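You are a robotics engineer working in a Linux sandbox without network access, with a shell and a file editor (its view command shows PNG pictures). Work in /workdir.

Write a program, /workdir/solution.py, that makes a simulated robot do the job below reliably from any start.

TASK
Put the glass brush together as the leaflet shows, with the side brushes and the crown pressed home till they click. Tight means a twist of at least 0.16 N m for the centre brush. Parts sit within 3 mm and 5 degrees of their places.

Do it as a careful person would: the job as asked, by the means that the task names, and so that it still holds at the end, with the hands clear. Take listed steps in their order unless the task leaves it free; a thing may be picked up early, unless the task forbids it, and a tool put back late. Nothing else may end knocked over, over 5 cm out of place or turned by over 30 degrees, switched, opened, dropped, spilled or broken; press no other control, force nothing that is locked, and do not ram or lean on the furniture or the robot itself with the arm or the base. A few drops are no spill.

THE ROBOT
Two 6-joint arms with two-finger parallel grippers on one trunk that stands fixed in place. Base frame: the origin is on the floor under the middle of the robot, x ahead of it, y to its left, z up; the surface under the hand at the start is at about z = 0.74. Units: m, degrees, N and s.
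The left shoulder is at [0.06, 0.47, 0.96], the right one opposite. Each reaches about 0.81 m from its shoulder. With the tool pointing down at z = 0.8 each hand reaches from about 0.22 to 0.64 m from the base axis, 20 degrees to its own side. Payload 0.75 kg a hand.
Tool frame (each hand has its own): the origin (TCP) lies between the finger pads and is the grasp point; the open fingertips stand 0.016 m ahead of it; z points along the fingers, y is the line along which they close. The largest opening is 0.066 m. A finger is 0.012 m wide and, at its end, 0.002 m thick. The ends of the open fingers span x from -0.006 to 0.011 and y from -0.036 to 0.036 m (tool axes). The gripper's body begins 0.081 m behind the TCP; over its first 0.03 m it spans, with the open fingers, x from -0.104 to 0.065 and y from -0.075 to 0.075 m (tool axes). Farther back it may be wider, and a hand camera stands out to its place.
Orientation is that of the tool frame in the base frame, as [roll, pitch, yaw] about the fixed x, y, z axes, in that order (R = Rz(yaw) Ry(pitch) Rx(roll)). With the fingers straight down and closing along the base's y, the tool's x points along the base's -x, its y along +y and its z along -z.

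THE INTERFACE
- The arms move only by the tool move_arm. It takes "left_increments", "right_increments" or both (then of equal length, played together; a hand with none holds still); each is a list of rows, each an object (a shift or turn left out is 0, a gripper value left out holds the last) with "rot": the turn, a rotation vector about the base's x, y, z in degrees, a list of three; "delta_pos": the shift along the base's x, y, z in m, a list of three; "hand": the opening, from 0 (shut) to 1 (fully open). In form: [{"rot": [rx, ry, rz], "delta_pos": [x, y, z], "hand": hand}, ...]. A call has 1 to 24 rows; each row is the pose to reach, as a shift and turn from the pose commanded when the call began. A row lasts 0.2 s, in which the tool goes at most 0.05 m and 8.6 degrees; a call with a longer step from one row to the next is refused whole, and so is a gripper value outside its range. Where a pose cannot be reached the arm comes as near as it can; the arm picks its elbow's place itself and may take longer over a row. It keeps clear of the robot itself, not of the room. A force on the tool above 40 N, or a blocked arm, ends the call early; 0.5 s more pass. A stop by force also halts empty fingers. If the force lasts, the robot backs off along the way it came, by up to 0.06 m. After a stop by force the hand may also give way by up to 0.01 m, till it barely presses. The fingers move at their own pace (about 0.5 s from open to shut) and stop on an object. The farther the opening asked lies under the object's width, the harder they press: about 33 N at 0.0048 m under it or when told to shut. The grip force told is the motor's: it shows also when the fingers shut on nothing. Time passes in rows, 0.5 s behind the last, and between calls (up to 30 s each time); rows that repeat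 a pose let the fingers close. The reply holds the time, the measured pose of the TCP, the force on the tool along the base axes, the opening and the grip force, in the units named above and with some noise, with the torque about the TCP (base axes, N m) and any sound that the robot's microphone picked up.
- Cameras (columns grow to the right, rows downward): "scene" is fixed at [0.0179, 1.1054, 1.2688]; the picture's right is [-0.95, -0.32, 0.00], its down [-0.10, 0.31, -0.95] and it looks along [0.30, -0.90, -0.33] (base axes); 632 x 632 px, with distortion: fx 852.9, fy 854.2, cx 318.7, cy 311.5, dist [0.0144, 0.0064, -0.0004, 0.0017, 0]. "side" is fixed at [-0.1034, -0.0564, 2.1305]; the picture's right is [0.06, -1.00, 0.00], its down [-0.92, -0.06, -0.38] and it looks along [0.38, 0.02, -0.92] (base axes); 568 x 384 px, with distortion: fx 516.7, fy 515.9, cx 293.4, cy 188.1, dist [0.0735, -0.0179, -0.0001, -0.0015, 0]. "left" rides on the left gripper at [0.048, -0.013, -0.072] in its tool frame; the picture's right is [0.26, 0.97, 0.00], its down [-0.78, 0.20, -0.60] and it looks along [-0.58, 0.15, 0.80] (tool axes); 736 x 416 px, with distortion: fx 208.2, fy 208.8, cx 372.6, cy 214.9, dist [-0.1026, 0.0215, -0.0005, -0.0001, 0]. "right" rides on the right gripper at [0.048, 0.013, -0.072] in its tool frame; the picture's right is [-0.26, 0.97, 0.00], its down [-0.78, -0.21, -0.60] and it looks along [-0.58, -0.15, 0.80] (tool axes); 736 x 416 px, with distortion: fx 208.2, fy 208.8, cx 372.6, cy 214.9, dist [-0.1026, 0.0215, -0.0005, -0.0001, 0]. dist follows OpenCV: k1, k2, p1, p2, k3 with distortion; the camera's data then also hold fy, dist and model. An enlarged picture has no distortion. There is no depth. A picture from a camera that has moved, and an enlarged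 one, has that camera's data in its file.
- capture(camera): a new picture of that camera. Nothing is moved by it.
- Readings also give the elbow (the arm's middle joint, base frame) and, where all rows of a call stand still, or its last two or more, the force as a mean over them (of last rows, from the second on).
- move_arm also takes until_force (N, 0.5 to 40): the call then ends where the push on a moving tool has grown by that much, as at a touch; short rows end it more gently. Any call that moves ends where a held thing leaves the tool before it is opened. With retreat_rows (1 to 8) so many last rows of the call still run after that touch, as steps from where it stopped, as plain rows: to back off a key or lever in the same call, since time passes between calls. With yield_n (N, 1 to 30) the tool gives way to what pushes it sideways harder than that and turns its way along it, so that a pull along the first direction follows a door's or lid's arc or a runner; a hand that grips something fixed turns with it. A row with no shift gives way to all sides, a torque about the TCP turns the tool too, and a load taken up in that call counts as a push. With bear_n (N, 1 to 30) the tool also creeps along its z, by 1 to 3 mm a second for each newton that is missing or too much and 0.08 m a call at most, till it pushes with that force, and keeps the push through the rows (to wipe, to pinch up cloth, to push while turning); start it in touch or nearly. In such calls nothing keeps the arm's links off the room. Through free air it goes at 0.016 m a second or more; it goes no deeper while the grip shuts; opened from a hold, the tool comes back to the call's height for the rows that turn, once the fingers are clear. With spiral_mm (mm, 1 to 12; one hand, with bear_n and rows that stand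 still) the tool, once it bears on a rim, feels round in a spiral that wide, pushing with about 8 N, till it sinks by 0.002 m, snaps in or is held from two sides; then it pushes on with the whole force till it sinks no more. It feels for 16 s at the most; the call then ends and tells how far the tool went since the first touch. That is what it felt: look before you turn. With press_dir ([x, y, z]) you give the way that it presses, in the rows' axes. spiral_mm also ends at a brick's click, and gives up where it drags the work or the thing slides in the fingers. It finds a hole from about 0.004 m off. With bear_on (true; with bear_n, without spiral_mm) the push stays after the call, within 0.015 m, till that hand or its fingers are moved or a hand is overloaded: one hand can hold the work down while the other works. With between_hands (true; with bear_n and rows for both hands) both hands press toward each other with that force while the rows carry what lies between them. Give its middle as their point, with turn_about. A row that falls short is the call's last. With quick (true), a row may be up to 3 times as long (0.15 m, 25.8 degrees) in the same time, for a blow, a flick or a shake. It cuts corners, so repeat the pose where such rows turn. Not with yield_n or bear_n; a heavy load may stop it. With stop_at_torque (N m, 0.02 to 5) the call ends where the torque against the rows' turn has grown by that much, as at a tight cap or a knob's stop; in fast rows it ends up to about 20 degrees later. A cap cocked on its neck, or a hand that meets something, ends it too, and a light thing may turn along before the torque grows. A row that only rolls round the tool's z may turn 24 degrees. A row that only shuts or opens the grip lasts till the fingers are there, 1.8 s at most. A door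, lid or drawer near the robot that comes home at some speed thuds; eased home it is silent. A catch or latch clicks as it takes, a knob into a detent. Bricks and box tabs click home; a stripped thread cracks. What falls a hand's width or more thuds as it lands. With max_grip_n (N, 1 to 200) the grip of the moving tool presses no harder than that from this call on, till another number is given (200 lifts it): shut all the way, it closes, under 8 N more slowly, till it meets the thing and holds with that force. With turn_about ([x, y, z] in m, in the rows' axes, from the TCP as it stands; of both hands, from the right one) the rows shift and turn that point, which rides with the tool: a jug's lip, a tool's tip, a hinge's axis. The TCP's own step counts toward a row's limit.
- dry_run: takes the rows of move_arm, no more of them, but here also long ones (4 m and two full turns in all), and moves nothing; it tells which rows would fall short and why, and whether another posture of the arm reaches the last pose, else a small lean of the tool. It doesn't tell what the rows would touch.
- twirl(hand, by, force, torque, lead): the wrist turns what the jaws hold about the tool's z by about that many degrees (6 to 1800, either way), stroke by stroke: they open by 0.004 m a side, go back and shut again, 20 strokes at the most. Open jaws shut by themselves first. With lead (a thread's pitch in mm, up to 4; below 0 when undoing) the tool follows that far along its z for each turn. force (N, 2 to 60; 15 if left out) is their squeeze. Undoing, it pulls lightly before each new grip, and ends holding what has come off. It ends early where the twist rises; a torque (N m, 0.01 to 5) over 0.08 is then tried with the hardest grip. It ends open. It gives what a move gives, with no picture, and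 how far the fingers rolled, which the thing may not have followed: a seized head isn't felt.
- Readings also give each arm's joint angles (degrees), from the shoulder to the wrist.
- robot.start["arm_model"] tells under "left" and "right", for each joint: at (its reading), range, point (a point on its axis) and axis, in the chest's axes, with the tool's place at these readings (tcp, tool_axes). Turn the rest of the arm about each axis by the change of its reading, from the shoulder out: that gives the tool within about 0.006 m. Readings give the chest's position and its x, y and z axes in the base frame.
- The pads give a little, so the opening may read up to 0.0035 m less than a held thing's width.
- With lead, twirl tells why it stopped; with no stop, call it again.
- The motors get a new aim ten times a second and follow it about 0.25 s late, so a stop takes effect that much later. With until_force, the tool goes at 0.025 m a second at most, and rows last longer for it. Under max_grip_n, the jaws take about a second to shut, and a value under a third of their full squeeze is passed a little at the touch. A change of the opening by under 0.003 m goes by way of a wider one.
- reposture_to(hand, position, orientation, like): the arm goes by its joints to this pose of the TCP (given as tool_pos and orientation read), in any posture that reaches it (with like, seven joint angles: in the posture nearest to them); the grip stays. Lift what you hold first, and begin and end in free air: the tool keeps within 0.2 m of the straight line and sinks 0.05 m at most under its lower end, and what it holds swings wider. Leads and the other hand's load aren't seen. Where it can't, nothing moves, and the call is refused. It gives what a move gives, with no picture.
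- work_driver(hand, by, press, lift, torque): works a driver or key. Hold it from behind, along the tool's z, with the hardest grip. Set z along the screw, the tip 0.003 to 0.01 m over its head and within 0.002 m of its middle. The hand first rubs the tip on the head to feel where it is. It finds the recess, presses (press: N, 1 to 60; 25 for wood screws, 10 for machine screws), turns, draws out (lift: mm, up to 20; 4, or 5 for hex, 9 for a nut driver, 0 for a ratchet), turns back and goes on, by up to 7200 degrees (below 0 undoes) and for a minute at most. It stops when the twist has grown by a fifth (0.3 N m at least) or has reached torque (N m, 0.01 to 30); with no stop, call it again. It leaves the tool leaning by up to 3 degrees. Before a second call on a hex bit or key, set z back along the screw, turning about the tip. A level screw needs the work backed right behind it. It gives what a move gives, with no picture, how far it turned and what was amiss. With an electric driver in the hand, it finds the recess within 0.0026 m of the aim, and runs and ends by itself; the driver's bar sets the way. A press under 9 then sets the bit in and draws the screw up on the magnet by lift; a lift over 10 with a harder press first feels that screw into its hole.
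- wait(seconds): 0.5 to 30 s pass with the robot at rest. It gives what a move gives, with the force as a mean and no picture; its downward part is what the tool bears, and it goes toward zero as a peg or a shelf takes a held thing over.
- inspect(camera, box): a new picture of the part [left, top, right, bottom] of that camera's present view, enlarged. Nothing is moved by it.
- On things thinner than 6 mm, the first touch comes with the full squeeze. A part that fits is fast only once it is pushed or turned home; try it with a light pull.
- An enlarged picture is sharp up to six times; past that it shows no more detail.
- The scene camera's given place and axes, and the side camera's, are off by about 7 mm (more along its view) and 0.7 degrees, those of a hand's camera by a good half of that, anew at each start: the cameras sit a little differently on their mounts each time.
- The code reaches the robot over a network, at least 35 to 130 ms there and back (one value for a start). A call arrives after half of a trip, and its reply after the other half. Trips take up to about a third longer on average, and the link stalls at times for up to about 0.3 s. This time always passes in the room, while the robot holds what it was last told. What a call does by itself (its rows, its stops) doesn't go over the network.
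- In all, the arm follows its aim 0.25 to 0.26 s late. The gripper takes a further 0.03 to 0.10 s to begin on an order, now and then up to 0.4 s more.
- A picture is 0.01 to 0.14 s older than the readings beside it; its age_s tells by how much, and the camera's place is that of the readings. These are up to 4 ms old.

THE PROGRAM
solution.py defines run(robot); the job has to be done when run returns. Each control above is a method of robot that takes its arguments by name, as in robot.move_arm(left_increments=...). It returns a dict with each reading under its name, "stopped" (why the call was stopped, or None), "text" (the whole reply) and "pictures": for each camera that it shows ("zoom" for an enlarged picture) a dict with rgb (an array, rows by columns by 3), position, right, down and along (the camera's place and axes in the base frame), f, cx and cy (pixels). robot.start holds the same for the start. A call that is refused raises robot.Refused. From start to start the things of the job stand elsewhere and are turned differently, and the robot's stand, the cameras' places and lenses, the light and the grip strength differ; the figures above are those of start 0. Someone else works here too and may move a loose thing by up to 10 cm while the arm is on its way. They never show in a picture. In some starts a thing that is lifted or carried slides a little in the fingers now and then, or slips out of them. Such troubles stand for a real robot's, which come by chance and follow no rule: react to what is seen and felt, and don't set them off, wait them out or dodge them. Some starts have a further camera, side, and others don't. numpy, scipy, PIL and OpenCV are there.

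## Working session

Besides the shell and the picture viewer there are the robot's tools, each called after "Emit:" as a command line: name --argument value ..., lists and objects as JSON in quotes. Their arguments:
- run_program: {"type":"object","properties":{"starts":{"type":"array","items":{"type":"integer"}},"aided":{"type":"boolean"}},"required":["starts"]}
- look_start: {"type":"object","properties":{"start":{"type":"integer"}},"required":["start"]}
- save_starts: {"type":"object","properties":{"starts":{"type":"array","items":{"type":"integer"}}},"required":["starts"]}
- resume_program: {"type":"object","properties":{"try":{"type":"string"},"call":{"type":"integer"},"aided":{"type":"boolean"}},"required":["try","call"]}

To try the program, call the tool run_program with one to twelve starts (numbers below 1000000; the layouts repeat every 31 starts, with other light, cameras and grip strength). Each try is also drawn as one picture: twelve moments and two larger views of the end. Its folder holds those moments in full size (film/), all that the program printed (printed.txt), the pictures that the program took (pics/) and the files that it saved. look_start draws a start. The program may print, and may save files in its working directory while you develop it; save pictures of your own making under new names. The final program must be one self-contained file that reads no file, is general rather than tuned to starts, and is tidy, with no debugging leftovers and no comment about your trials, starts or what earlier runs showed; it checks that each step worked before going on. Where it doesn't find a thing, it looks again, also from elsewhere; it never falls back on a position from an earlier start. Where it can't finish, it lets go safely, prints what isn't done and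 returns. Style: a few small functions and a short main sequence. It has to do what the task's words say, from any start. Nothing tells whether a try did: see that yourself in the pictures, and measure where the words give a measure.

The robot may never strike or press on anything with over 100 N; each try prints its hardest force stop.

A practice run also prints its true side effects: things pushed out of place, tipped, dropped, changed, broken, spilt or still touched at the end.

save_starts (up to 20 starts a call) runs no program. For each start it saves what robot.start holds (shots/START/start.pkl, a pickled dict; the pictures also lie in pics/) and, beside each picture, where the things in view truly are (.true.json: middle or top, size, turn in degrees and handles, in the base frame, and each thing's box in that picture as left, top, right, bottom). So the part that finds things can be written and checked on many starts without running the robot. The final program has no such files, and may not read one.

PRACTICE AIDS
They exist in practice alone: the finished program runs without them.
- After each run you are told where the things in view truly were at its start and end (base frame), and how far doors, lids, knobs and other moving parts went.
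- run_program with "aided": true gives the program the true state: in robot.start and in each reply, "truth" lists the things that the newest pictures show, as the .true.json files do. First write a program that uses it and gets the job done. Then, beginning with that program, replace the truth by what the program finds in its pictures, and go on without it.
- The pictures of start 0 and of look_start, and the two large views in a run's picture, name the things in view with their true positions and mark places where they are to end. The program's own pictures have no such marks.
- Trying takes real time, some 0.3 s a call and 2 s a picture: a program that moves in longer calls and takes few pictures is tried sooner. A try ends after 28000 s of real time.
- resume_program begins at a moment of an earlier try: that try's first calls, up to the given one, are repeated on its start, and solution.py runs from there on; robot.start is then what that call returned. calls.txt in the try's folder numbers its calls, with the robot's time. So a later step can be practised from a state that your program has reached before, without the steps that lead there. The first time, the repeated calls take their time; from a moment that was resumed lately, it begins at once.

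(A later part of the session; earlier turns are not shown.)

View /workdir/runs/017_start2/film.png

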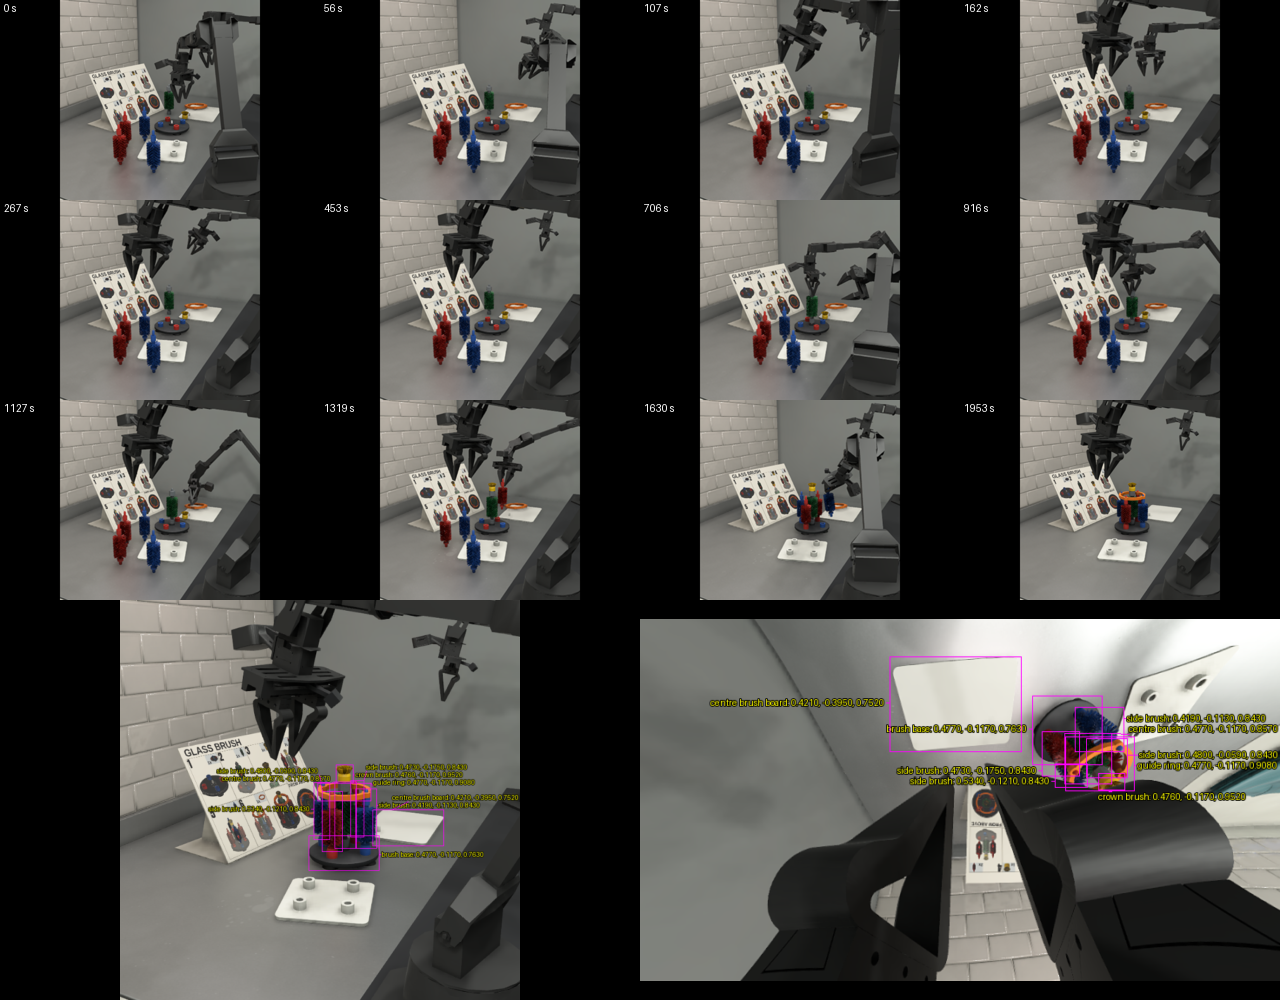

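```bash
cd /workdir; ls; wc -l src/*.py dev/*.py; cat dev/build.sh dev/wrap.py; cat src/a_geom.py src/b_vision.py
```

```text
dev
pics
runs
shots
solution.py
src
start0
   115 src/a_geom.py
   197 src/b_vision.py
   168 src/c_arm.py
   244 src/d_cell.py
   193 src/e_survey.py
   107 src/f_route.py
   303 src/g_work.py
    46 dev/base0.py
    29 dev/d1.py
    14 dev/d2.py
    55 dev/debug.py
     9 dev/draw.py
    14 dev/e0.py
    47 dev/e1.py
    20 dev/e2.py
    26 dev/geo.py
    19 dev/k1.py
    22 dev/lib.py
    15 dev/mont.py
    22 dev/p1.py
     8 dev/p2.py
    38 dev/rect.py
    32 dev/refine.py
     8 dev/show.py
    12 dev/summ.py
    21 dev/t1.py
    11 dev/t2.py
    40 dev/t3.py
     8 dev/t4.py
    10 dev/t5.py
    40 dev/t6.py
    16 dev/t7.py
    21 dev/t8.py
    11 dev/t9.py
   169 dev/v1.py
    19 dev/wrap.py
    29 dev/x1.py
    33 dev/x2.py
    23 dev/x3.py
    16 dev/x4.py
    13 dev/x5.py
    15 dev/x6.py
    30 dev/xlib.py
  2288 total
#!/bin/bash
cd /workdir; cat src/*.py dev/debug.py "$@" > solution.py; python3 -c "import ast;ast.parse(open('solution.py').read())"
import builtins
LINES = []; BRIEF = []
def print(*a):
    s = ' '.join(str(x) for x in a); t = CALLS[-1]['t'] if CALLS else 0
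    LINES.append('%4.0f c%d v%d %s' % (t, len(CALLS), len(LOG), s))
    if s.startswith(('Trouble', 'Not m', 'Traceback')): BRIEF.append('%.0f %s' % (t, s[-300:]))
_run, _mount, _survey = run, mount, survey
def checkpoint(cell, tag):
    STATES.append(dict(tag=tag, call=len(CALLS), t=cell.reading['t'], arms=[{k: v for k, v in a.__dict__.items() if k in ('zeros', 'mount', 'eye', 'told_eye', 'aim', 'gap')} for a in cell.arms],
        base=(cell.base.pose, cell.base.shape), loose=[(t.name, t.pose) for t in cell.loose], leaflet=cell.leaflet))
STATES = []
def mount(cell, step):
    checkpoint(cell, step.name); _mount(cell, step)
def run(robot):
    t0 = time.process_time()
    try: _run(robot)
    except Exception: print(traceback.format_exc())
    open('lines.txt', 'w').write('\n'.join(LINES) + '\n'); SAVE(); pickle.dump(STATES, open('states.pkl', 'wb'))
    builtins.print('mounted', sum('is mounted' in l for l in LINES), 'cpu %.0f' % (time.process_time() - t0), '|', ' '.join(BRIEF)[:600])
"""Put the glass brush together: centre brush, crown, red and blue side brushes, guide ring.

The arms first calibrate themselves on the brush base. Every part is then found by fitting its
outline to the hand cameras' pictures, taken and carried along a collision-free path, measured
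in the hand, set in its place and checked there.
"""
import contextlib
import itertools
import re
from collections import namedtuple

import cv2
import numpy as np
from scipy.optimize import least_squares
from scipy.spatial.distance import cdist
from scipy.spatial.transform import Rotation

MM, DEG = 1e-3, np.pi / 180
TABLE = 0.74
UP = np.array([0.0, 0.0, 1.0])
inv, norm = np.linalg.inv, np.linalg.norm


class Trouble(Exception):
    """A step did not work out."""


# ---------------------------------------------------------------- geometry

def unit(v):
    return np.asarray(v, float) / (norm(v, axis=-1, keepdims=True) + 1e-12)


def pose(rotation=np.eye(3), position=(0, 0, 0)):
    T = np.eye(4)
    T[:3, :3], T[:3, 3] = rotation, position
    return T


def shift(x=0.0, y=0.0, z=0.0):
    return pose(position=(x, y, z))


def turn(axis, angle):
    """Rotations about 'x', 'y' or 'z' by an angle or by an array of angles."""
    i, j = {'x': (1, 2), 'y': (2, 0), 'z': (0, 1)}[axis]
    T = np.zeros(np.shape(angle) + (4, 4)) + np.eye(4)
    T[..., i, i] = T[..., j, j] = np.cos(angle)
    T[..., j, i] = np.sin(angle)
    T[..., i, j] = -np.sin(angle)
    return T


def twist(x):
    return pose(Rotation.from_rotvec(x[3:]).as_matrix(), x[:3])


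def untwist(T):
    return np.r_[T[:3, 3], Rotation.from_matrix(T[:3, :3]).as_rotvec()]


def apply(T, points):
    moved = np.atleast_2d(points) @ np.swapaxes(T[..., :3, :3], -1, -2) + T[..., None, :3, 3]
    return moved[..., 0, :] if np.ndim(points) == 1 else moved


def along(T, z):
    """The point at height z on the axis of a pose."""
    return T[..., :3, 3] + z * T[..., :3, 2]


def levelled(T):
    """The nearest pose that stands flat on the table."""
    return shift(*T[:2, 3], TABLE) @ turn('z', np.arctan2(T[1, 0], T[0, 0]))


def nearest(poses, T):
    return poses[norm(poses - T, axis=(1, 2)).argmin()]


# ---------------------------------------------------------------- the parts' shapes

def solid(colour, z0, z1, r0, r1=None, xy=(0, 0), bore=0, rough=0.1):
    """A cone or tube along z, given in mm; rough is how ragged its outline is."""
    return colour, np.array([*xy, z0, z1, r0, r0 if r1 is None else r1, bore, rough]) * MM


def side_brush(colour):
    return [solid(colour, 0, 1.5, 4.3, 5.8), solid(colour, 1.5, 16, 5.8), solid(colour, 16, 21, 11.3),
            solid(colour, 21, 26, 11.3, 6), solid(colour, 26, 120, 6), solid(colour, 33, 110, 22.5, rough=0.7),
            solid(colour, 120, 138, 9), solid(colour, 138, 153, 4.5), solid(colour, 153, 158, 4.5, 2)]


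SOCKETS = [(58 * np.cos(a), 58 * np.sin(a)) for a in np.arange(4) * np.pi / 2]
SOCKET_COLOURS = ['red', 'blue', 'red', 'blue']
SHAPES = {
    'base': [solid('black', 10.5, 19.2, 85), solid('black', 19.2, 22.6, 85, 75)]
    + [solid(colour, 22.6, 40, 13, xy=xy) for colour, xy in zip(SOCKET_COLOURS, SOCKETS)],
    'centre brush': [solid('grey', 0, 20, 12), solid('grey', 20, 140, 8), solid('green', 37, 128.5, 26.4, rough=0.7),
                     solid('grey', 140, 162, 14.5, rough=0.5), solid('grey', 162, 174, 4.8)],
    'crown': [solid('yellow', 0, 14, 15), solid('yellow', 14, 19.5, 15, 13),
              solid('yellow', 19.5, 31.5, 12, 19, rough=0.7), solid('yellow', 31.5, 37, 19, 8, rough=0.7)],
    'red brush': side_brush('red'),
    'blue brush': side_brush('blue'),
    'guide ring': [solid('orange', 0, 12, 63, bore=53)]
    + [solid('orange', 0, 12, 10.2, xy=xy, bore=5) for xy in SOCKETS],
}

# The leaflet's order: the part, its seat on the base, how far above it the part engages, and if it clicks.
Step = namedtuple('Step', 'name seat entry clicks')
SCREWED_HOME = 30.3 * MM
STEPS = [Step('centre brush', np.array([0, 0, 35]) * MM, 11 * MM, False),
         Step('crown', np.array([0, 0, 192.3]) * MM, 12 * MM, True),
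         *[Step(f'{SOCKET_COLOURS[k]} brush', np.array([*SOCKETS[k], 24]) * MM, 16 * MM, True) for k in (0, 2, 1, 3)],
         Step('guide ring', np.array([0, 0, 162]) * MM, 20 * MM, False)]


# ---------------------------------------------------------------- pictures

TINTS = {'red': (1, -.5, -.5), 'blue': (-.7, -.3, 1), 'green': (-.6, 1, -.4), 'yellow': (.5, .5, -1),
         'orange': (1, 0, -1), 'black': (-.33, -.33, -.33), 'grey': (.33, .33, .33)}
HUES = {'red': (-20, 13), 'orange': (13, 38), 'yellow': (38, 72), 'green': (85, 165), 'blue': (198, 255)}


class View:
    """A picture with its camera: told is the pose as read, pose the calibrated one."""

    def __init__(self, picture):
        axes = np.array([picture['right'], picture['down'], picture['along']]).T
        self.told = self.pose = pose(Rotation.from_matrix(axes).as_matrix(), picture['position'])
        self.focal = np.array([picture['f'], picture.get('fy', picture['f'])])
        self.centre = np.array([picture['cx'], picture['cy']], float)
        self.lens = picture.get('dist', (0, 0))[:2]
        image = cv2.GaussianBlur(picture['rgb'].astype(np.float32), (0, 0), 0.8)
        pixels = image.reshape(-1, 3)[::7]
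        grey = pixels[(pixels.max(1) < 240) & (pixels.min(1) > 40) & (pixels.min(1) > 0.7 * pixels.max(1))]
        if len(grey) > 100:
            image *= np.median(grey.mean(1, keepdims=True) / grey, axis=0)
        self.image, self.size = image, np.array(image.shape[1::-1])
        self.hidden = np.zeros(image.shape[:2], np.uint8)

    def stretch(self, x):
        r2 = (x ** 2).sum(-1, keepdims=True)
        return 1 + self.lens[0] * r2 + self.lens[1] * r2 ** 2

    def pixels(self, points):
        X = (points - self.pose[:3, 3]) @ self.pose[:3, :3]
        x = np.clip(X[..., :2] / np.maximum(X[..., 2:], 1e-4), -5, 5)
        return x * self.stretch(x) * self.focal + self.centre

    def rays(self, pixels):
        x = bent = (np.asarray(pixels, float) - self.centre) / self.focal
        for _ in range(20):
            x = bent / self.stretch(x)
        return np.concatenate([x, np.ones_like(x[..., :1])], -1) @ self.pose[:3, :3].T

    def on_level(self, pixels, z):
        rays = self.rays(pixels)
        return self.pose[:3, 3] + rays * (z - self.pose[2, 3]) / np.minimum(rays[..., 2:], -1e-3)

    def lookup(self, mask, pixels):
        u = np.clip(np.rint(pixels), 0, self.size - 1).astype(int)
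        return mask[u[..., 1], u[..., 0]]

    def shows(self, pixels):
        return ((pixels > 2) & (pixels < self.size - 3)).all(-1) & (self.lookup(self.hidden, pixels) == 0)

    def hide(self, middles, radii):
        """Marks what these balls, and all between them, cover."""
        corners = np.array(list(itertools.product((-0.75, 0.75), repeat=3))) @ self.pose[:3, :3].T
        points = (middles[:, None] + (radii[:, None, None] + 1 * MM) * corners).reshape(-1, 3)
        points = points[(points - self.pose[:3, 3]) @ self.pose[:3, 2] > 8 * MM]
        if len(points):
            cv2.fillConvexPoly(self.hidden, cv2.convexHull(np.clip(self.pixels(points), -9e3, 9e3).astype(np.int32)), 1)

    def mask(self, colour):
        hue, saturation, value = cv2.split(cv2.cvtColor(self.image, cv2.COLOR_RGB2HSV))
        hue = (hue + 20) % 360 - 20
        return (saturation > 0.4) & (saturation * value > 9) & (hue >= HUES[colour][0]) & (hue < HUES[colour][1])


def first_hit(size, eye, rays):
    """How far along each ray a solid is met (infinite where it is missed)."""
    x, y, z0, z1, r0, r1, bore, _ = size
    dz = np.where(abs(rays[:, 2]) < 1e-9, 1e-9, rays[:, 2])
    t0, t1 = np.sort([(z0 - eye[2]) / dz, (z1 - eye[2]) / dz], axis=0)
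    t0, slope, o = np.maximum(t0, 0), (r1 - r0) / (z1 - z0), eye[:2] - (x, y)
    r_eye = r0 + slope * (eye[2] - z0)
    a = (rays[:, :2] ** 2).sum(1) - (slope * dz) ** 2
    b, c = rays[:, :2] @ o - r_eye * slope * dz, o @ o - r_eye ** 2
    wall = (-b - np.sqrt(np.maximum(b * b - a * c, 0))) / np.where(abs(a) < 1e-12, 1e-12, a)
    wall = np.where((b * b > a * c) & (wall >= t0) & (wall <= t1), wall, np.inf)
    t = np.where(a * t0 ** 2 + 2 * b * t0 + c <= 0, t0, wall)
    through = np.maximum(norm(o + rays[:, :2] * t0[:, None], axis=1), norm(o + rays[:, :2] * t1[:, None], axis=1))
    return np.where((t1 > 0) & (through >= bore), t, np.inf)


def edges(size, eye, step=2 * MM):
    """Points on a solid's rims and flanks as seen from the eye, with their tangents."""
    x, y, z0, z1, r0, r1, bore, _ = size
    for z, r in [(z0, r0), (z1, r1)] + [(z0, bore), (z1, bore)] * bool(bore):
        a = np.linspace(0, 2 * np.pi, int(np.clip(2 * np.pi * r / step, 16, 120)), endpoint=False)
        yield np.c_[x + r * np.cos(a), y + r * np.sin(a), z + 0 * a, -np.sin(a), np.cos(a), 0 * a]
    o = eye[:2] - (x, y)
    cosine = (r0 + (r1 - r0) / (z1 - z0) * (eye[2] - z0)) / (norm(o) + 1e-9)
    for side in (-1, 1) * bool(abs(cosine) < 1):
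        a = np.arctan2(o[1], o[0]) + side * np.arccos(cosine)
        foot, head = (np.array([x + r * np.cos(a), y + r * np.sin(a), z]) for r, z in [(r0, z0), (r1, z1)])
        n = max(2, int((z1 - z0) / step))
        yield np.c_[foot + (np.arange(n)[:, None] + 0.5) / n * (head - foot), np.tile(head - foot, (n, 1))]


def outline(shape, eye):
    """Where a shape's colours end as seen from the eye: points, outward normals and their solids."""
    found = [np.vstack(list(edges(size, eye))) for _, size in shape]
    owner = np.repeat(np.arange(len(shape)), [len(f) for f in found])
    points, tangents = np.hsplit(np.vstack(found), 2)
    normals = unit(np.cross(tangents, points - eye))
    depth = np.array([[first_hit(size, eye, points + side * 0.4 * MM * normals - eye) for _, size in shape]
                      + [np.full(len(points), 9.0)] for side in (-1, 1)])
    flip = depth[1].argmin(0) == owner
    inner, outer = np.where(flip, depth[::-1], depth)
    colours = np.array([colour for colour, _ in shape] + [''])
    keep = (inner.argmin(0) == owner) & (colours[outer.argmin(0)] != colours[owner]) & (outer.min(0) > 0.99)
    return points[keep], np.where(flip[:, None], -normals, normals)[keep], owner[keep]


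def match_outline(view, shape, T, reach, others):
    """Seeks the picture's edge beside each outline point: rows of gradient, offset, spread, weight."""
    points, normals, owner = outline(shape, apply(inv(T), view.pose[:3, 3]))
    world = apply(T, points)
    pixels = view.pixels(world)
    seen = view.shows(pixels)
    for other in others:
        eye, targets = apply(inv(other.pose), view.pose[:3, 3]), apply(inv(other.pose), world)
        for _, size in other.shape:
            seen &= first_hit(size, eye, targets - eye) > 0.995
    if not seen.any():
        return np.zeros((0, 9))
    points, normals, owner, world, pixels = (a[seen] for a in (points, normals, owner, world, pixels))
    across = (view.pixels(apply(T, points + 0.1 * MM * normals)) - pixels) / (0.1 * MM)
    scale, rough = norm(across, axis=1), np.array([size[7] for _, size in shape])[owner]
    span = np.maximum(reach + 2 * rough, 3 / scale)
    steps = np.linspace(-1.5, 1.5, 61)
    line = (pixels[:, None] + steps[:, None] * (across * span[:, None])[:, None]).astype(np.float32)
    rgb = cv2.remap(view.image, line[..., 0], line[..., 1], cv2.INTER_LINEAR, borderMode=cv2.BORDER_REPLICATE)
    colours = np.array([colour for colour, _ in shape])[owner]
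    tint = np.einsum('ijk,ik->ij', rgb, np.array([TINTS[c] for c in colours]))
    light = rgb.mean(2)
    by_hue = np.isin(colours, list(HUES)) & ((rough > 0.6 * MM) | (reach > 2 * MM))
    tint = tint / (np.where(by_hue[:, None], light, light.mean(1, keepdims=True)) + 40)
    kernel = -steps[20:41] * np.exp(-0.5 * (steps[20:41] / 0.2) ** 2)
    drop = np.lib.stride_tricks.sliding_window_view(tint, 21, axis=1) @ (2 * kernel / abs(kernel).sum())
    drop[colours == 'grey'] = abs(drop[colours == 'grey'])
    k = np.clip((drop * np.exp(-0.5 * steps[10:51] ** 2)).argmax(1), 1, 39)
    before, peak, after = (drop[np.arange(len(k)), k + i] for i in (-1, 0, 1))
    fine = np.clip(0.5 * (before - after) / np.minimum(before - 2 * peak + after, -1e-9), -1, 1)
    offset = (steps[10 + k] + 0.05 * fine) * span
    weight = np.clip(peak / 0.08 - 0.4, 0, 1) * view.shows(pixels + across * offset[:, None])
    return np.c_[normals, np.cross(points, normals), offset, np.hypot(rough, 0.4 / scale), weight]


class Fit:
    """A shape's pose fitted to pictures; slack says how freely it may leave the guess (mm, degrees)."""

    def __init__(self, views, shape, guess, slack, reach=6, others=()):
        self.pose, prior = guess, np.diag(1 / (np.array(slack) * np.repeat([MM, DEG], 3)) ** 2)
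        for span in np.r_[np.geomspace(reach, 1, int(2 + 2 * np.log2(reach))), 0.6, 0.6] * MM:
            rows = np.vstack([match_outline(view, shape, self.pose, span, others) for view in views])
            J, (offset, spread, weight), x = rows[:, :6], rows[:, 6:].T, np.zeros(6)
            spread = np.maximum(spread, span / 5)
            for _ in range(5):
                agree = weight / (1 + ((J @ x - offset) / (2.5 * spread)) ** 2) ** 2
                information = J.T @ (J * (agree / spread ** 2)[:, None]) / 4 + prior
                pull = J.T @ (agree * offset / spread ** 2) / 4 - prior @ untwist(inv(guess) @ self.pose)
                x = np.linalg.solve(information, pull)
            self.pose = self.pose @ twist(x)
        self.count, self.support, self.score = len(agree), agree.sum(), agree.sum() / max(len(agree), 20)


def socket_blobs(view):
    for colour in ('red', 'blue'):
        _, _, stats, middles = cv2.connectedComponentsWithStats(view.mask(colour).astype(np.uint8))
        for area, pixel in zip(stats[1:, 4], middles[1:]):
            place = view.on_level(pixel, TABLE + 34 * MM)
            depth = apply(inv(view.pose), place)[2]
            if 12 * MM < np.sqrt(area) * depth / view.focal[0] < 45 * MM:
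                yield colour, complex(*place[:2]), pixel


def find_base(view):
    """Fits the base to one picture by its red and blue sockets; the camera's pose may be rough."""
    blobs, best = list(socket_blobs(view)), None
    for (one, a, _), (other, b, _), side in itertools.product(blobs, blobs, (1, -1)):
        if (one, other) != ('red', 'blue') or not 60 * MM < abs(b - a) < 105 * MM:
            continue
        spoke = (b - a) / complex(-1, side)
        places = [a - spoke + spoke * 1j ** k for k in range(4)]
        pairs = [(np.r_[SOCKETS[k], 33] * MM, pixel) for k in range(4) for colour, place, pixel in blobs
                 if colour == SOCKET_COLOURS[k] and abs(place - places[k]) < 16 * MM]
        if len(pairs) < 3:
            continue
        points, pixels = map(np.array, zip(*pairs))
        guess = shift((a - spoke).real, (a - spoke).imag, TABLE) @ turn('z', np.angle(spoke))
        x = least_squares(lambda x: np.r_[(view.pixels(apply(guess @ twist(x), points)) - pixels).ravel(),
                                          30 * x[3:5]], np.zeros(6)).x
        fit = Fit([view], SHAPES['base'], guess @ twist(x), (30, 30, 30, 8, 8, 20))
        if fit.score > (best.score if best else 0.45) and fit.support > 80:
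            best = fit
        if best and best.score > 0.6:
            break
    return best
```

```bash
cd /workdir; cat src/c_arm.py src/d_cell.py
```

```text
# ---------------------------------------------------------------- the arms

UPPER_ARM, FOREARM, HAND = np.array([0.06, 0.3]), 0.3, 0.1997
LIMITS = np.array([[-120, -85, 24, -160, 14, -165], [120, 64, 160, 160, 118, 165]]) * DEG
OPEN = 66 * MM


def chain(q):
    """The shoulder's, the elbow's and the tool's frames at joint angles q, from the shoulder."""
    shoulder = turn('z', q[..., 0]) @ turn('y', q[..., 1])
    elbow = shoulder @ shift(UPPER_ARM[0], 0, UPPER_ARM[1]) @ turn('y', q[..., 2])
    wrist = elbow @ shift(z=FOREARM) @ turn('z', q[..., 3]) @ turn('y', q[..., 4]) @ turn('z', q[..., 5])
    return shoulder, elbow, wrist @ shift(z=HAND)


def joints(T):
    """The joint angles for tool poses given from the shoulder, with elbow up and wrist bent forward."""
    x, y, z = np.moveaxis(along(T, -HAND), -1, 0)
    upper, crank = norm(UPPER_ARM), np.arctan2(*UPPER_ARM)
    bend = np.arccos(np.clip((x * x + y * y + z * z - upper ** 2 - FOREARM ** 2) / (2 * upper * FOREARM), -1, 1))
    lift = np.arctan2(np.hypot(x, y), z) - np.arctan2(FOREARM * np.sin(bend), upper + FOREARM * np.cos(bend))
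    R = turn('y', -lift - bend) @ turn('z', -np.arctan2(y, x)) @ T
    return np.stack([np.arctan2(y, x), lift - crank, bend + crank, np.arctan2(R[..., 1, 2], R[..., 0, 2]),
                     np.arccos(np.clip(R[..., 2, 2], -1, 1)), np.arctan2(R[..., 2, 1], -R[..., 2, 0])], -1)


def leeway(q):
    """How far the joints are from their nearest limit."""
    return np.minimum(q - LIMITS[0], LIMITS[1] - q).min(-1)


def lead(q, lean):
    """How far the command must lead the joints against their friction and their sag."""
    reach = norm(along(chain(q)[2], -0.12)[:2])
    friction = np.array([0.12, 2.1 * reach, 0.25, 0.08, 0.08, 0.08])
    return (lean * friction - np.array([0, 3.25 * reach, 0.55, 0, 0, 0])) * DEG


def finger_balls(gap):
    """Balls (x, y, z, radius) that cover the two fingers, in the tool's frame."""
    balls = []
    for side, z in itertools.product((-1, 1), (14.5, 8, 1, -7, -16, -26, -37, -49, -63)):
        k = min((16 - z) / 63, 1)
        r = 1.3 + 9 * k
        y = side * (gap / MM / 2 + 5 * k + r)
        balls += [(x, y, z, r) for x in np.linspace(r - 4 - 26 * k, 8 + 19 * k - r, 3)]
    return np.array(balls) * MM


PALM_BALLS = np.array([(x, y, -88, 17) for x in (-13, 13) for y in range(-60, 61, 20)]
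                      + [(58, -8, -81, 19), (58, 8, -81, 19), (35, 0, -90, 16), (-48, 0, -112, 25), (-88, 0, -117, 32),
                         (0, -22, -120, 30), (0, 22, -120, 30), (0, 0, -160, 38), (0, 0, -200, 40)]) * MM


class Arm:
    """One arm: its calibrated kinematics, its state and its plain motions."""

    def __init__(self, robot, side, reading):
        self.robot, self.side, self.reading = robot, side, reading
        self.shoulder = shift(*np.round(robot.start['chest position'], 3)) @ shift(0.06, 0.47 if side == 'left' else -0.47)
        self.camera = View(robot.start['pictures'][side])
        self.told_eye = inv(self.told_tool) @ self.camera.told
        self.adjust(np.zeros(18))
        self.gap, self.clicked = OPEN, False
        self.held = self.grasp = self.width = self.mounts = None
        self.aim = self.q + lead(self.q, 0)

    def adjust(self, errors):
        """Takes on the errors of the joints' zeros, of the arm's mount and of the camera's mount."""
        self.zeros = errors[:6]
        self.mount, self.eye = self.shoulder @ twist(errors[6:12]), self.told_eye @ twist(errors[12:])

    def read(self, name):
        return np.array(self.reading[f'{self.side}_{name}'])

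    @property
    def told_tool(self):
        return pose(Rotation.from_euler('xyz', self.read('orientation') * DEG).as_matrix(), self.read('tool_pos'))

    @property
    def q(self):
        return joints(inv(self.shoulder) @ self.told_tool)

    def tool(self, q=None):
        return self.mount @ chain((self.q if q is None else q) + self.zeros)[2]

    def solve(self, T):
        return joints(inv(self.mount) @ T) - self.zeros

    def camera_pose(self, told):
        return self.tool(joints(inv(self.shoulder) @ told @ inv(self.told_eye))) @ self.eye

    def balls(self, q, gap=None, load=None):
        """Balls that cover the arm, its hand and a load: their middles at joint angles q, and radii."""
        shoulder, elbow, tool = (self.mount @ T for T in chain(q + self.zeros))
        groups = [(tool, finger_balls(self.gap if gap is None else gap)), (tool, PALM_BALLS),
                  (elbow, np.array([(0, 0, z, 0.04) for z in np.linspace(0, 0.25, 6)])),
                  (shoulder, np.array([(0, 0, z, 0.05) for z in np.linspace(0.2, 0.3, 3)]))]
        groups += [(tool, load)] * (load is not None)
        return np.concatenate([apply(T, b[:, :3]) for T, b in groups], -2), np.concatenate([b[:, 3] for _, b in groups])

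    def call(self, control, **options):
        self.reading.update(getattr(self.robot, control)(**options))
        TRACE(self, control, options)
        self.clicked |= bool(re.search('heard:.*(snap|click)', self.reading['text']))
        if self.held:
            self.held.pose = self.tool() @ self.grasp

    def command(self, aims, rest=0, **options):
        """Plays commanded joint angles as rows, in as many calls as it takes; tells why it stopped."""
        dense = [self.aim]
        for aim in aims:
            start, a, b = dense[-1], chain(dense[-1])[2], chain(aim)[2]
            step = untwist(inv(a) @ b)
            dense += list(np.linspace(start, aim, 2 + int(max(norm(step[:3]) / 0.04, norm(step[3:]) / (7.5 * DEG))))[1:])
        dense = dense[1:] + dense[-1:] * rest
        for k in range(0, len(dense), 24):
            start = chain(self.aim)[2]
            rows = [dict(delta_pos=(T - start)[:3, 3].tolist(), rot=(untwist(T @ inv(start))[3:] / DEG).tolist(),
                         hand=self.gap / OPEN) for T in chain(np.array(dense[k:k + 24]))[2]]
            self.aim = dense[k:k + 24][-1]
            self.call('move_arm', **{f'{self.side}_increments': rows}, **options)
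            if self.reading['stopped']:
                self.forget()
                return self.reading['stopped']

    def forget(self):
        """Takes the command to be where the arm stands, as it is after a stop."""
        self.aim = self.q

    def drive(self, path, learn=0.7, **stops):
        """Takes the joints along a path, leading each against its friction; tells if an asked stop came."""
        aims, lean = [], np.zeros(6)
        for last, q in zip([self.q, *path], path):
            lean = np.clip(lean + (q - last) / (0.08 * DEG), -1, 1)
            aims.append(q + lead(q, lean))
        stopped = self.command(aims + aims[-1:] * 2 + [path[-1] + lead(path[-1], 0)], **stops)
        if stopped and not stops:
            raise Trouble(f'the {self.side} arm was stopped: {stopped}')
        if not stopped:
            self.aim = self.aim + learn * (abs(lean) > 0.9) * np.clip(self.q - path[-1], -DEG, DEG)
        return stopped

    def glide(self, goal, tries=1, pace=12 * MM, learn=0.7):
        """Takes the tool straight to a pose and corrects it there."""
        for k in range(tries):
            start = self.tool()
            way = untwist(inv(start) @ goal)
            size = max(norm(way[:3]), 0.15 * norm(way[3:]))
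            if k and size < 1 * MM:
                break
            steps = np.linspace(0, 1, 2 + int(size / pace))[1:]
            self.drive(self.solve(np.array([start @ twist(s * way) for s in steps])), learn)

    def holds(self):
        return self.read('width') > max(0.5 * self.width, 4 * MM)

    def ease(self):
        """Stops pressing on whatever the tool touches."""
        self.command([self.q + lead(self.q, 0)], rest=1)

    def grip(self, gap):
        """Sets the fingers' opening and returns the opening that they came to."""
        self.gap = min(gap, OPEN)
        self.command([self.aim], rest=2)
        return float(self.read('width'))


# ---------------------------------------------------------------- the room, paths and looks

LEAN = 30 * DEG
LOW, HIGH = TABLE + 0.015, TABLE + 0.2


class Thing:
    def __init__(self, name, place, shape=None):
        self.name, self.shape, self.pose = name, shape or SHAPES[name], place
        self.length = max(size[3] for _, size in self.shape)
        self.radius = max(norm(size[:2]) + size[4:6].max() for _, size in self.shape)

    def joined(self, part, seat):
        """This thing with a part on it at a seat (x, y, z)."""
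        offset = np.r_[seat, seat[2], 0, 0, 0, 0]
        return Thing(self.name, self.pose, self.shape + [(colour, size + offset) for colour, size in part.shape])

    def middle(self):
        return along(self.pose, self.length / 2)

    def balls(self):
        """Small balls on the thing's skin, in its own frame."""
        rings = [(x, y, z, max(r0, r1)) for _, (x, y, z0, z1, r0, r1, _, _) in self.shape
                 for z in np.linspace(z0, z1, 2 + int((z1 - z0) / 0.03))]
        return np.array([(x + r * np.cos(a), y + r * np.sin(a), z, 0) for x, y, z, r in rings
                         for a in np.linspace(0, 2 * np.pi, 2 + int(r / 0.003), endpoint=False)])

    def marks(self, near=None):
        """A few points of the thing's skin in the room, if wished only those near a point."""
        points = apply(self.pose, self.balls()[:, :3])
        if near is not None:
            points = points[norm(points - near, axis=1) < 0.12]
        return points[np.linspace(0, len(points) - 1, 12).astype(int)]

    def distance(self, points, place=None, colour=None):
        """How far points lie from the thing (roughly, where they are far from it)."""
        local = apply(inv(self.pose if place is None else place), points)
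        far = np.maximum(norm(local[..., :2], axis=-1) - self.radius, abs(local[..., 2] - self.length / 2) - self.length / 2)
        near = far < 0.08
        sizes = np.array([size for own, size in self.shape if colour in (None, own)])
        p, (x, y, z0, z1, r0, r1, bore, _) = local[near][:, None], sizes.T
        r = np.hypot(p[..., 0] - x, p[..., 1] - y)
        radial = np.maximum(r - np.maximum(r0, r1), np.where(bore > 0, bore - r, -1))
        axial = np.maximum(z0 - p[..., 2], p[..., 2] - z1)
        inside = np.minimum(np.maximum(radial, axial), 0)
        far[near] = (np.hypot(np.maximum(radial, 0), np.maximum(axial, 0)) + inside).min(-1)
        return far


def bounds(points):
    middle = (points.min(0) + points.max(0)) / 2
    return middle, norm(points - middle, axis=1).max()


def between(a, b, step=5 * DEG):
    """Evenly spaced joint angles from a (left out) to b."""
    d = abs(b - a)
    return np.linspace(a, b, 2 + int(max(d[:3].sum() * 1.2, norm(d)) / step))[1:]


def frames(forward, side):
    """Rotations whose z points forward and whose y lies towards the side."""
    x = unit(np.cross(side, forward))
    T = np.zeros(x.shape[:-1] + (4, 4)) + np.eye(4)
    T[..., :3, 0], T[..., :3, 1], T[..., :3, 2] = x, np.cross(unit(forward), x), unit(forward)
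    return T


class Cell:
    """The two arms and all that is known of the things around them."""

    def __init__(self, robot):
        self.robot, self.random = robot, np.random.default_rng(0)
        self.reading = dict(robot.start)
        self.arms = [Arm(robot, side, self.reading) for side in ('left', 'right')]
        for arm in self.arms:
            for finger in np.split(finger_balls(OPEN), 2):
                arm.camera.hide(apply(arm.told_tool, finger[:, :3]), finger[:, 3])
        self.parts = [Thing(step.name, None) for step in STEPS]
        self.base, self.loose, self.floor = None, [], HIGH
        self.leaflet, self.leaflet_width = shift(0.5, 0, TABLE), 2.0

    @property
    def things(self):
        return [self.base] * bool(self.base) + self.loose

    def beside(self, thing):
        return [other for other in self.things if other is not thing]

    def other(self, arm):
        return self.arms[arm is self.arms[0]]

    def load(self, arm):
        if arm.held:
            balls = arm.held.balls()
            return np.c_[apply(arm.grasp, balls[:, :3]), balls[:, 3]]

    def from_leaflet(self, points):
        back, across, up = np.moveaxis(apply(inv(self.leaflet), points), -1, 0)
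        return np.max([up * np.sin(LEAN) - back * np.cos(LEAN), abs(across) - self.leaflet_width / 2, up - 0.27], axis=0)

    def room(self, points, floor):
        """How far points lie from the table, the side walls, the robot's stand and the leaflet."""
        x, y, z = np.moveaxis(points, -1, 0)
        stand = np.minimum(np.maximum(x - 0.2, z - 0.85), np.maximum(np.hypot(x - 0.06, abs(y) - 0.47) - 0.09, z - 0.98))
        return np.min([z - floor, 0.66 - abs(y), stand, self.from_leaflet(points)], axis=0)

    def clearance(self, arm, q, gap=None, load=None, ignore=None, floor=None):
        """How near the arm and its load come to things and to the room, at each of these joint angles."""
        points, radii = arm.balls(q, gap, load)
        free = self.room(points, floor or self.floor)
        for thing in self.things:
            if thing not in (ignore, arm.held):
                free = np.minimum(free, thing.distance(points))
        return (free - radii).min(-1)

    def apart(self, arm, q, load=None):
        """How near the arm and its load come to the other arm as that stands now."""
        points, radii = arm.balls(q, None, load)
        theirs, sizes = self.other(arm).balls(self.other(arm).q)
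        free = np.ones(points.shape[:-1])
        near = ((points > theirs.min(0) - 0.17) & (points < theirs.max(0) + 0.17)).all(-1)
        free[near] = (cdist(points[near], theirs) - sizes).min(-1, initial=1)
        return (free - radii).min(-1)

    def freedom(self, arm, q):
        load = self.load(arm)
        return np.minimum(self.clearance(arm, q, load=load), self.apart(arm, q, load) - 10 * MM)

    def path(self, arm, goal, margin=25 * MM):
        """A free way for the joints, straight or by way of postures in between."""
        start = arm.q
        ends = self.freedom(arm, np.array([start, goal])) - 2 * MM

        def free(a, b):
            way = between(a, b, 3 * DEG)
            gone = [norm(way - end, axis=1) for end in (start, goal)]
            need = np.minimum(margin, np.minimum(ends[0] + 0.03 * gone[0], ends[1] + 0.03 * gone[1]))
            return all((self.freedom(arm, way[k]) > need[k]).all() for k in np.s_[2::4, :])

        if free(start, goal):
            return between(start, goal)
        mix = self.random.uniform(0, 1, (400, 1)).round() * 0.8 + self.random.uniform(0, 0.2, (400, 6))
        mix[::2] = self.random.uniform(0, 1, (200, 1))
        vias = start + mix * (goal - start) + self.random.normal(0, 1, (400, 6)) * self.random.uniform(0.05, 0.7, (400, 1))
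        vias = vias[leeway(vias) > 0]
        vias = vias[self.freedom(arm, vias) > margin]
        trees = [[], []]
        for via in vias[np.argsort(norm(vias - start, axis=1) + norm(vias - goal, axis=1))][:120]:
            for k, end in enumerate((start, goal)):
                if free(end, via):
                    trees[k].append(via)
                    for link in trees[1 - k][::-1][:4]:
                        if free(via, link):
                            corners = [start] + [via, link][::1 - 2 * k] + [goal]
                            return np.vstack([between(a, b) for a, b in zip(corners, corners[1:])])
        raise Trouble(f'no free way for the {arm.side} arm')

    def travel(self, arm, goal):
        way = np.vstack([arm.q, self.path(arm, goal)])
        slowness = np.clip(40 * MM / np.maximum(self.freedom(arm, way), 1 * MM), 1, 3).round().astype(int)
        steps = [np.linspace(a, b, 1 + max(m, n))[1:] for a, b, m, n in zip(way, way[1:], slowness, slowness[1:])]
        arm.drive(np.vstack(steps))

    def staging(self, arm, T):
        """The freest pose near a tool pose from which a straight way leads to it."""
        offsets = np.r_[[0 * UP], unit(self.random.normal(0, 1, (60, 3)) + UP) * self.random.uniform(0.02, 0.07, (60, 1))]
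        q = arm.solve(np.array([[shift(*s * offset) @ T for offset in offsets] for s in (0.15, 0.35, 0.65, 1)]))
        free = self.freedom(arm, q)
        usable = (leeway(q) > min(3 * DEG, leeway(q[0, 0]))).all(0) & (free > free[0, 0] - 1 * MM).all(0)
        merit = np.minimum(free[-1], 35 * MM) - 0.05 * norm(offsets, axis=1)
        return shift(*offsets[np.argmax(np.where(usable, merit, -1))]) @ T

    def approach(self, arm, T):
        self.travel(arm, arm.solve(self.staging(arm, T)))
        arm.glide(T)

    def park(self, arm):
        goal = np.array([np.sign(arm.shoulder[1, 3]) * -15, -25, 105, 0, 85, 0]) * DEG
        if norm(arm.q - goal) > 5 * DEG:
            self.withdraw(arm)
            self.travel(arm, goal)

    def withdraw(self, arm):
        if self.freedom(arm, arm.q) < 25 * MM:
            arm.glide(self.staging(arm, arm.tool()))

    def viewpoints(self, arm, target, distance, count=3000):
        """Free postures in which the hand's camera looks past the fingers at a point."""
        forward = unit(self.random.normal(0, 1, (count, 3)) - 0.6 * UP)
        T = frames(forward, self.random.normal(0, 1, (count, 3))) @ turn('y', 5 * DEG)
        T[:, :3, 3] = target - forward * self.random.uniform(*distance, (count, 1)) - T[:, :3, :3] @ arm.eye[:3, 3]
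        q = arm.solve(T)
        q = q[(leeway(q) > 3 * DEG) & (forward[:, 2] < 0)][:400]
        return q[(self.freedom(arm, q) > 30 * MM) & (self.apart(arm, q) > 60 * MM)]

    def best_view(self, arm, thing, points, earlier):
        """The posture that shows most of some points at a thing, from another side than the earlier views."""
        middle, radius = bounds(points)
        q = self.viewpoints(arm, middle, (0.13 + 0.8 * radius, 0.25 + 0.8 * radius), 8000)
        if not len(q):
            raise Trouble(f'the {arm.side} hand cannot look at the {thing.name}')
        eyes = arm.tool(q) @ arm.eye
        arm.camera.pose = np.eye(4)
        seen = arm.camera.shows(arm.camera.pixels(apply(inv(eyes), points)))
        sight = points + np.linspace(0.08, 0.6, 8)[:, None, None, None] * (eyes[:, None, :3, 3] - points)
        for other in self.things:
            seen &= (other is thing) | (other.distance(sight).min(0) > 2 * MM)
        middles, radii = self.other(arm).balls(self.other(arm).q)
        seen &= (cdist(sight.reshape(-1, 3), middles[::2]) > 1.2 * radii[::2]).all(1).reshape(8, len(q), -1).all(0)
        rays = eyes[:, :3, 3] - middle
        alike = [abs(unit(rays) @ unit(view.pose[:3, 3] - middle)) for view in earlier]
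        alike.append(abs(unit(rays) @ thing.pose[:3, 2]) * (1 if thing.length > thing.radius else 0.8))
        effort = 0.08 * norm(q - arm.q, axis=1) + 2 * norm(rays, axis=1)
        return q[np.argmax(2 * seen.mean(1) - np.max(alike, 0) ** 3 - effort)]

    def look(self, arm, thing, also=()):
        """Two enlarged pictures of a thing, and of further points, from different sides."""
        points, views = np.vstack([thing.marks(), *also]), []
        for _ in range(2):
            self.travel(arm, self.best_view(arm, thing, points, views))
            views.append(self.snap(arm, points))
        return views

    def snap(self, arm, points=None):
        """A picture from the hand's camera, enlarged around some points if they are given."""
        if points is None:
            picture = self.robot.capture(camera=arm.side)['pictures'][arm.side]
        else:
            arm.camera.pose = arm.tool() @ arm.eye
            corners = arm.camera.pixels(np.repeat(points, 30, 0) + 0.04 * unit(self.random.normal(0, 1, (30 * len(points), 3))))
            low = np.clip(corners.min(0), 0, arm.camera.size - 60)
            high = np.clip(corners.max(0), low + 60, arm.camera.size)
            picture = self.robot.inspect(camera=arm.side, box=[int(v) for v in (*low, *high)])['pictures']['zoom']
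        view = View(picture)
        view.arm, view.pose = arm, arm.camera_pose(view.told)
        for each in self.arms:
            middles, radii = each.balls(each.q)
            fingers = np.split(np.arange(len(finger_balls(0))), 2)
            for group in fingers + [[k] for k in range(fingers[1][-1] + 1, len(middles))] * (each is not arm):
                view.hide(middles[group], radii[group])
        return view
```

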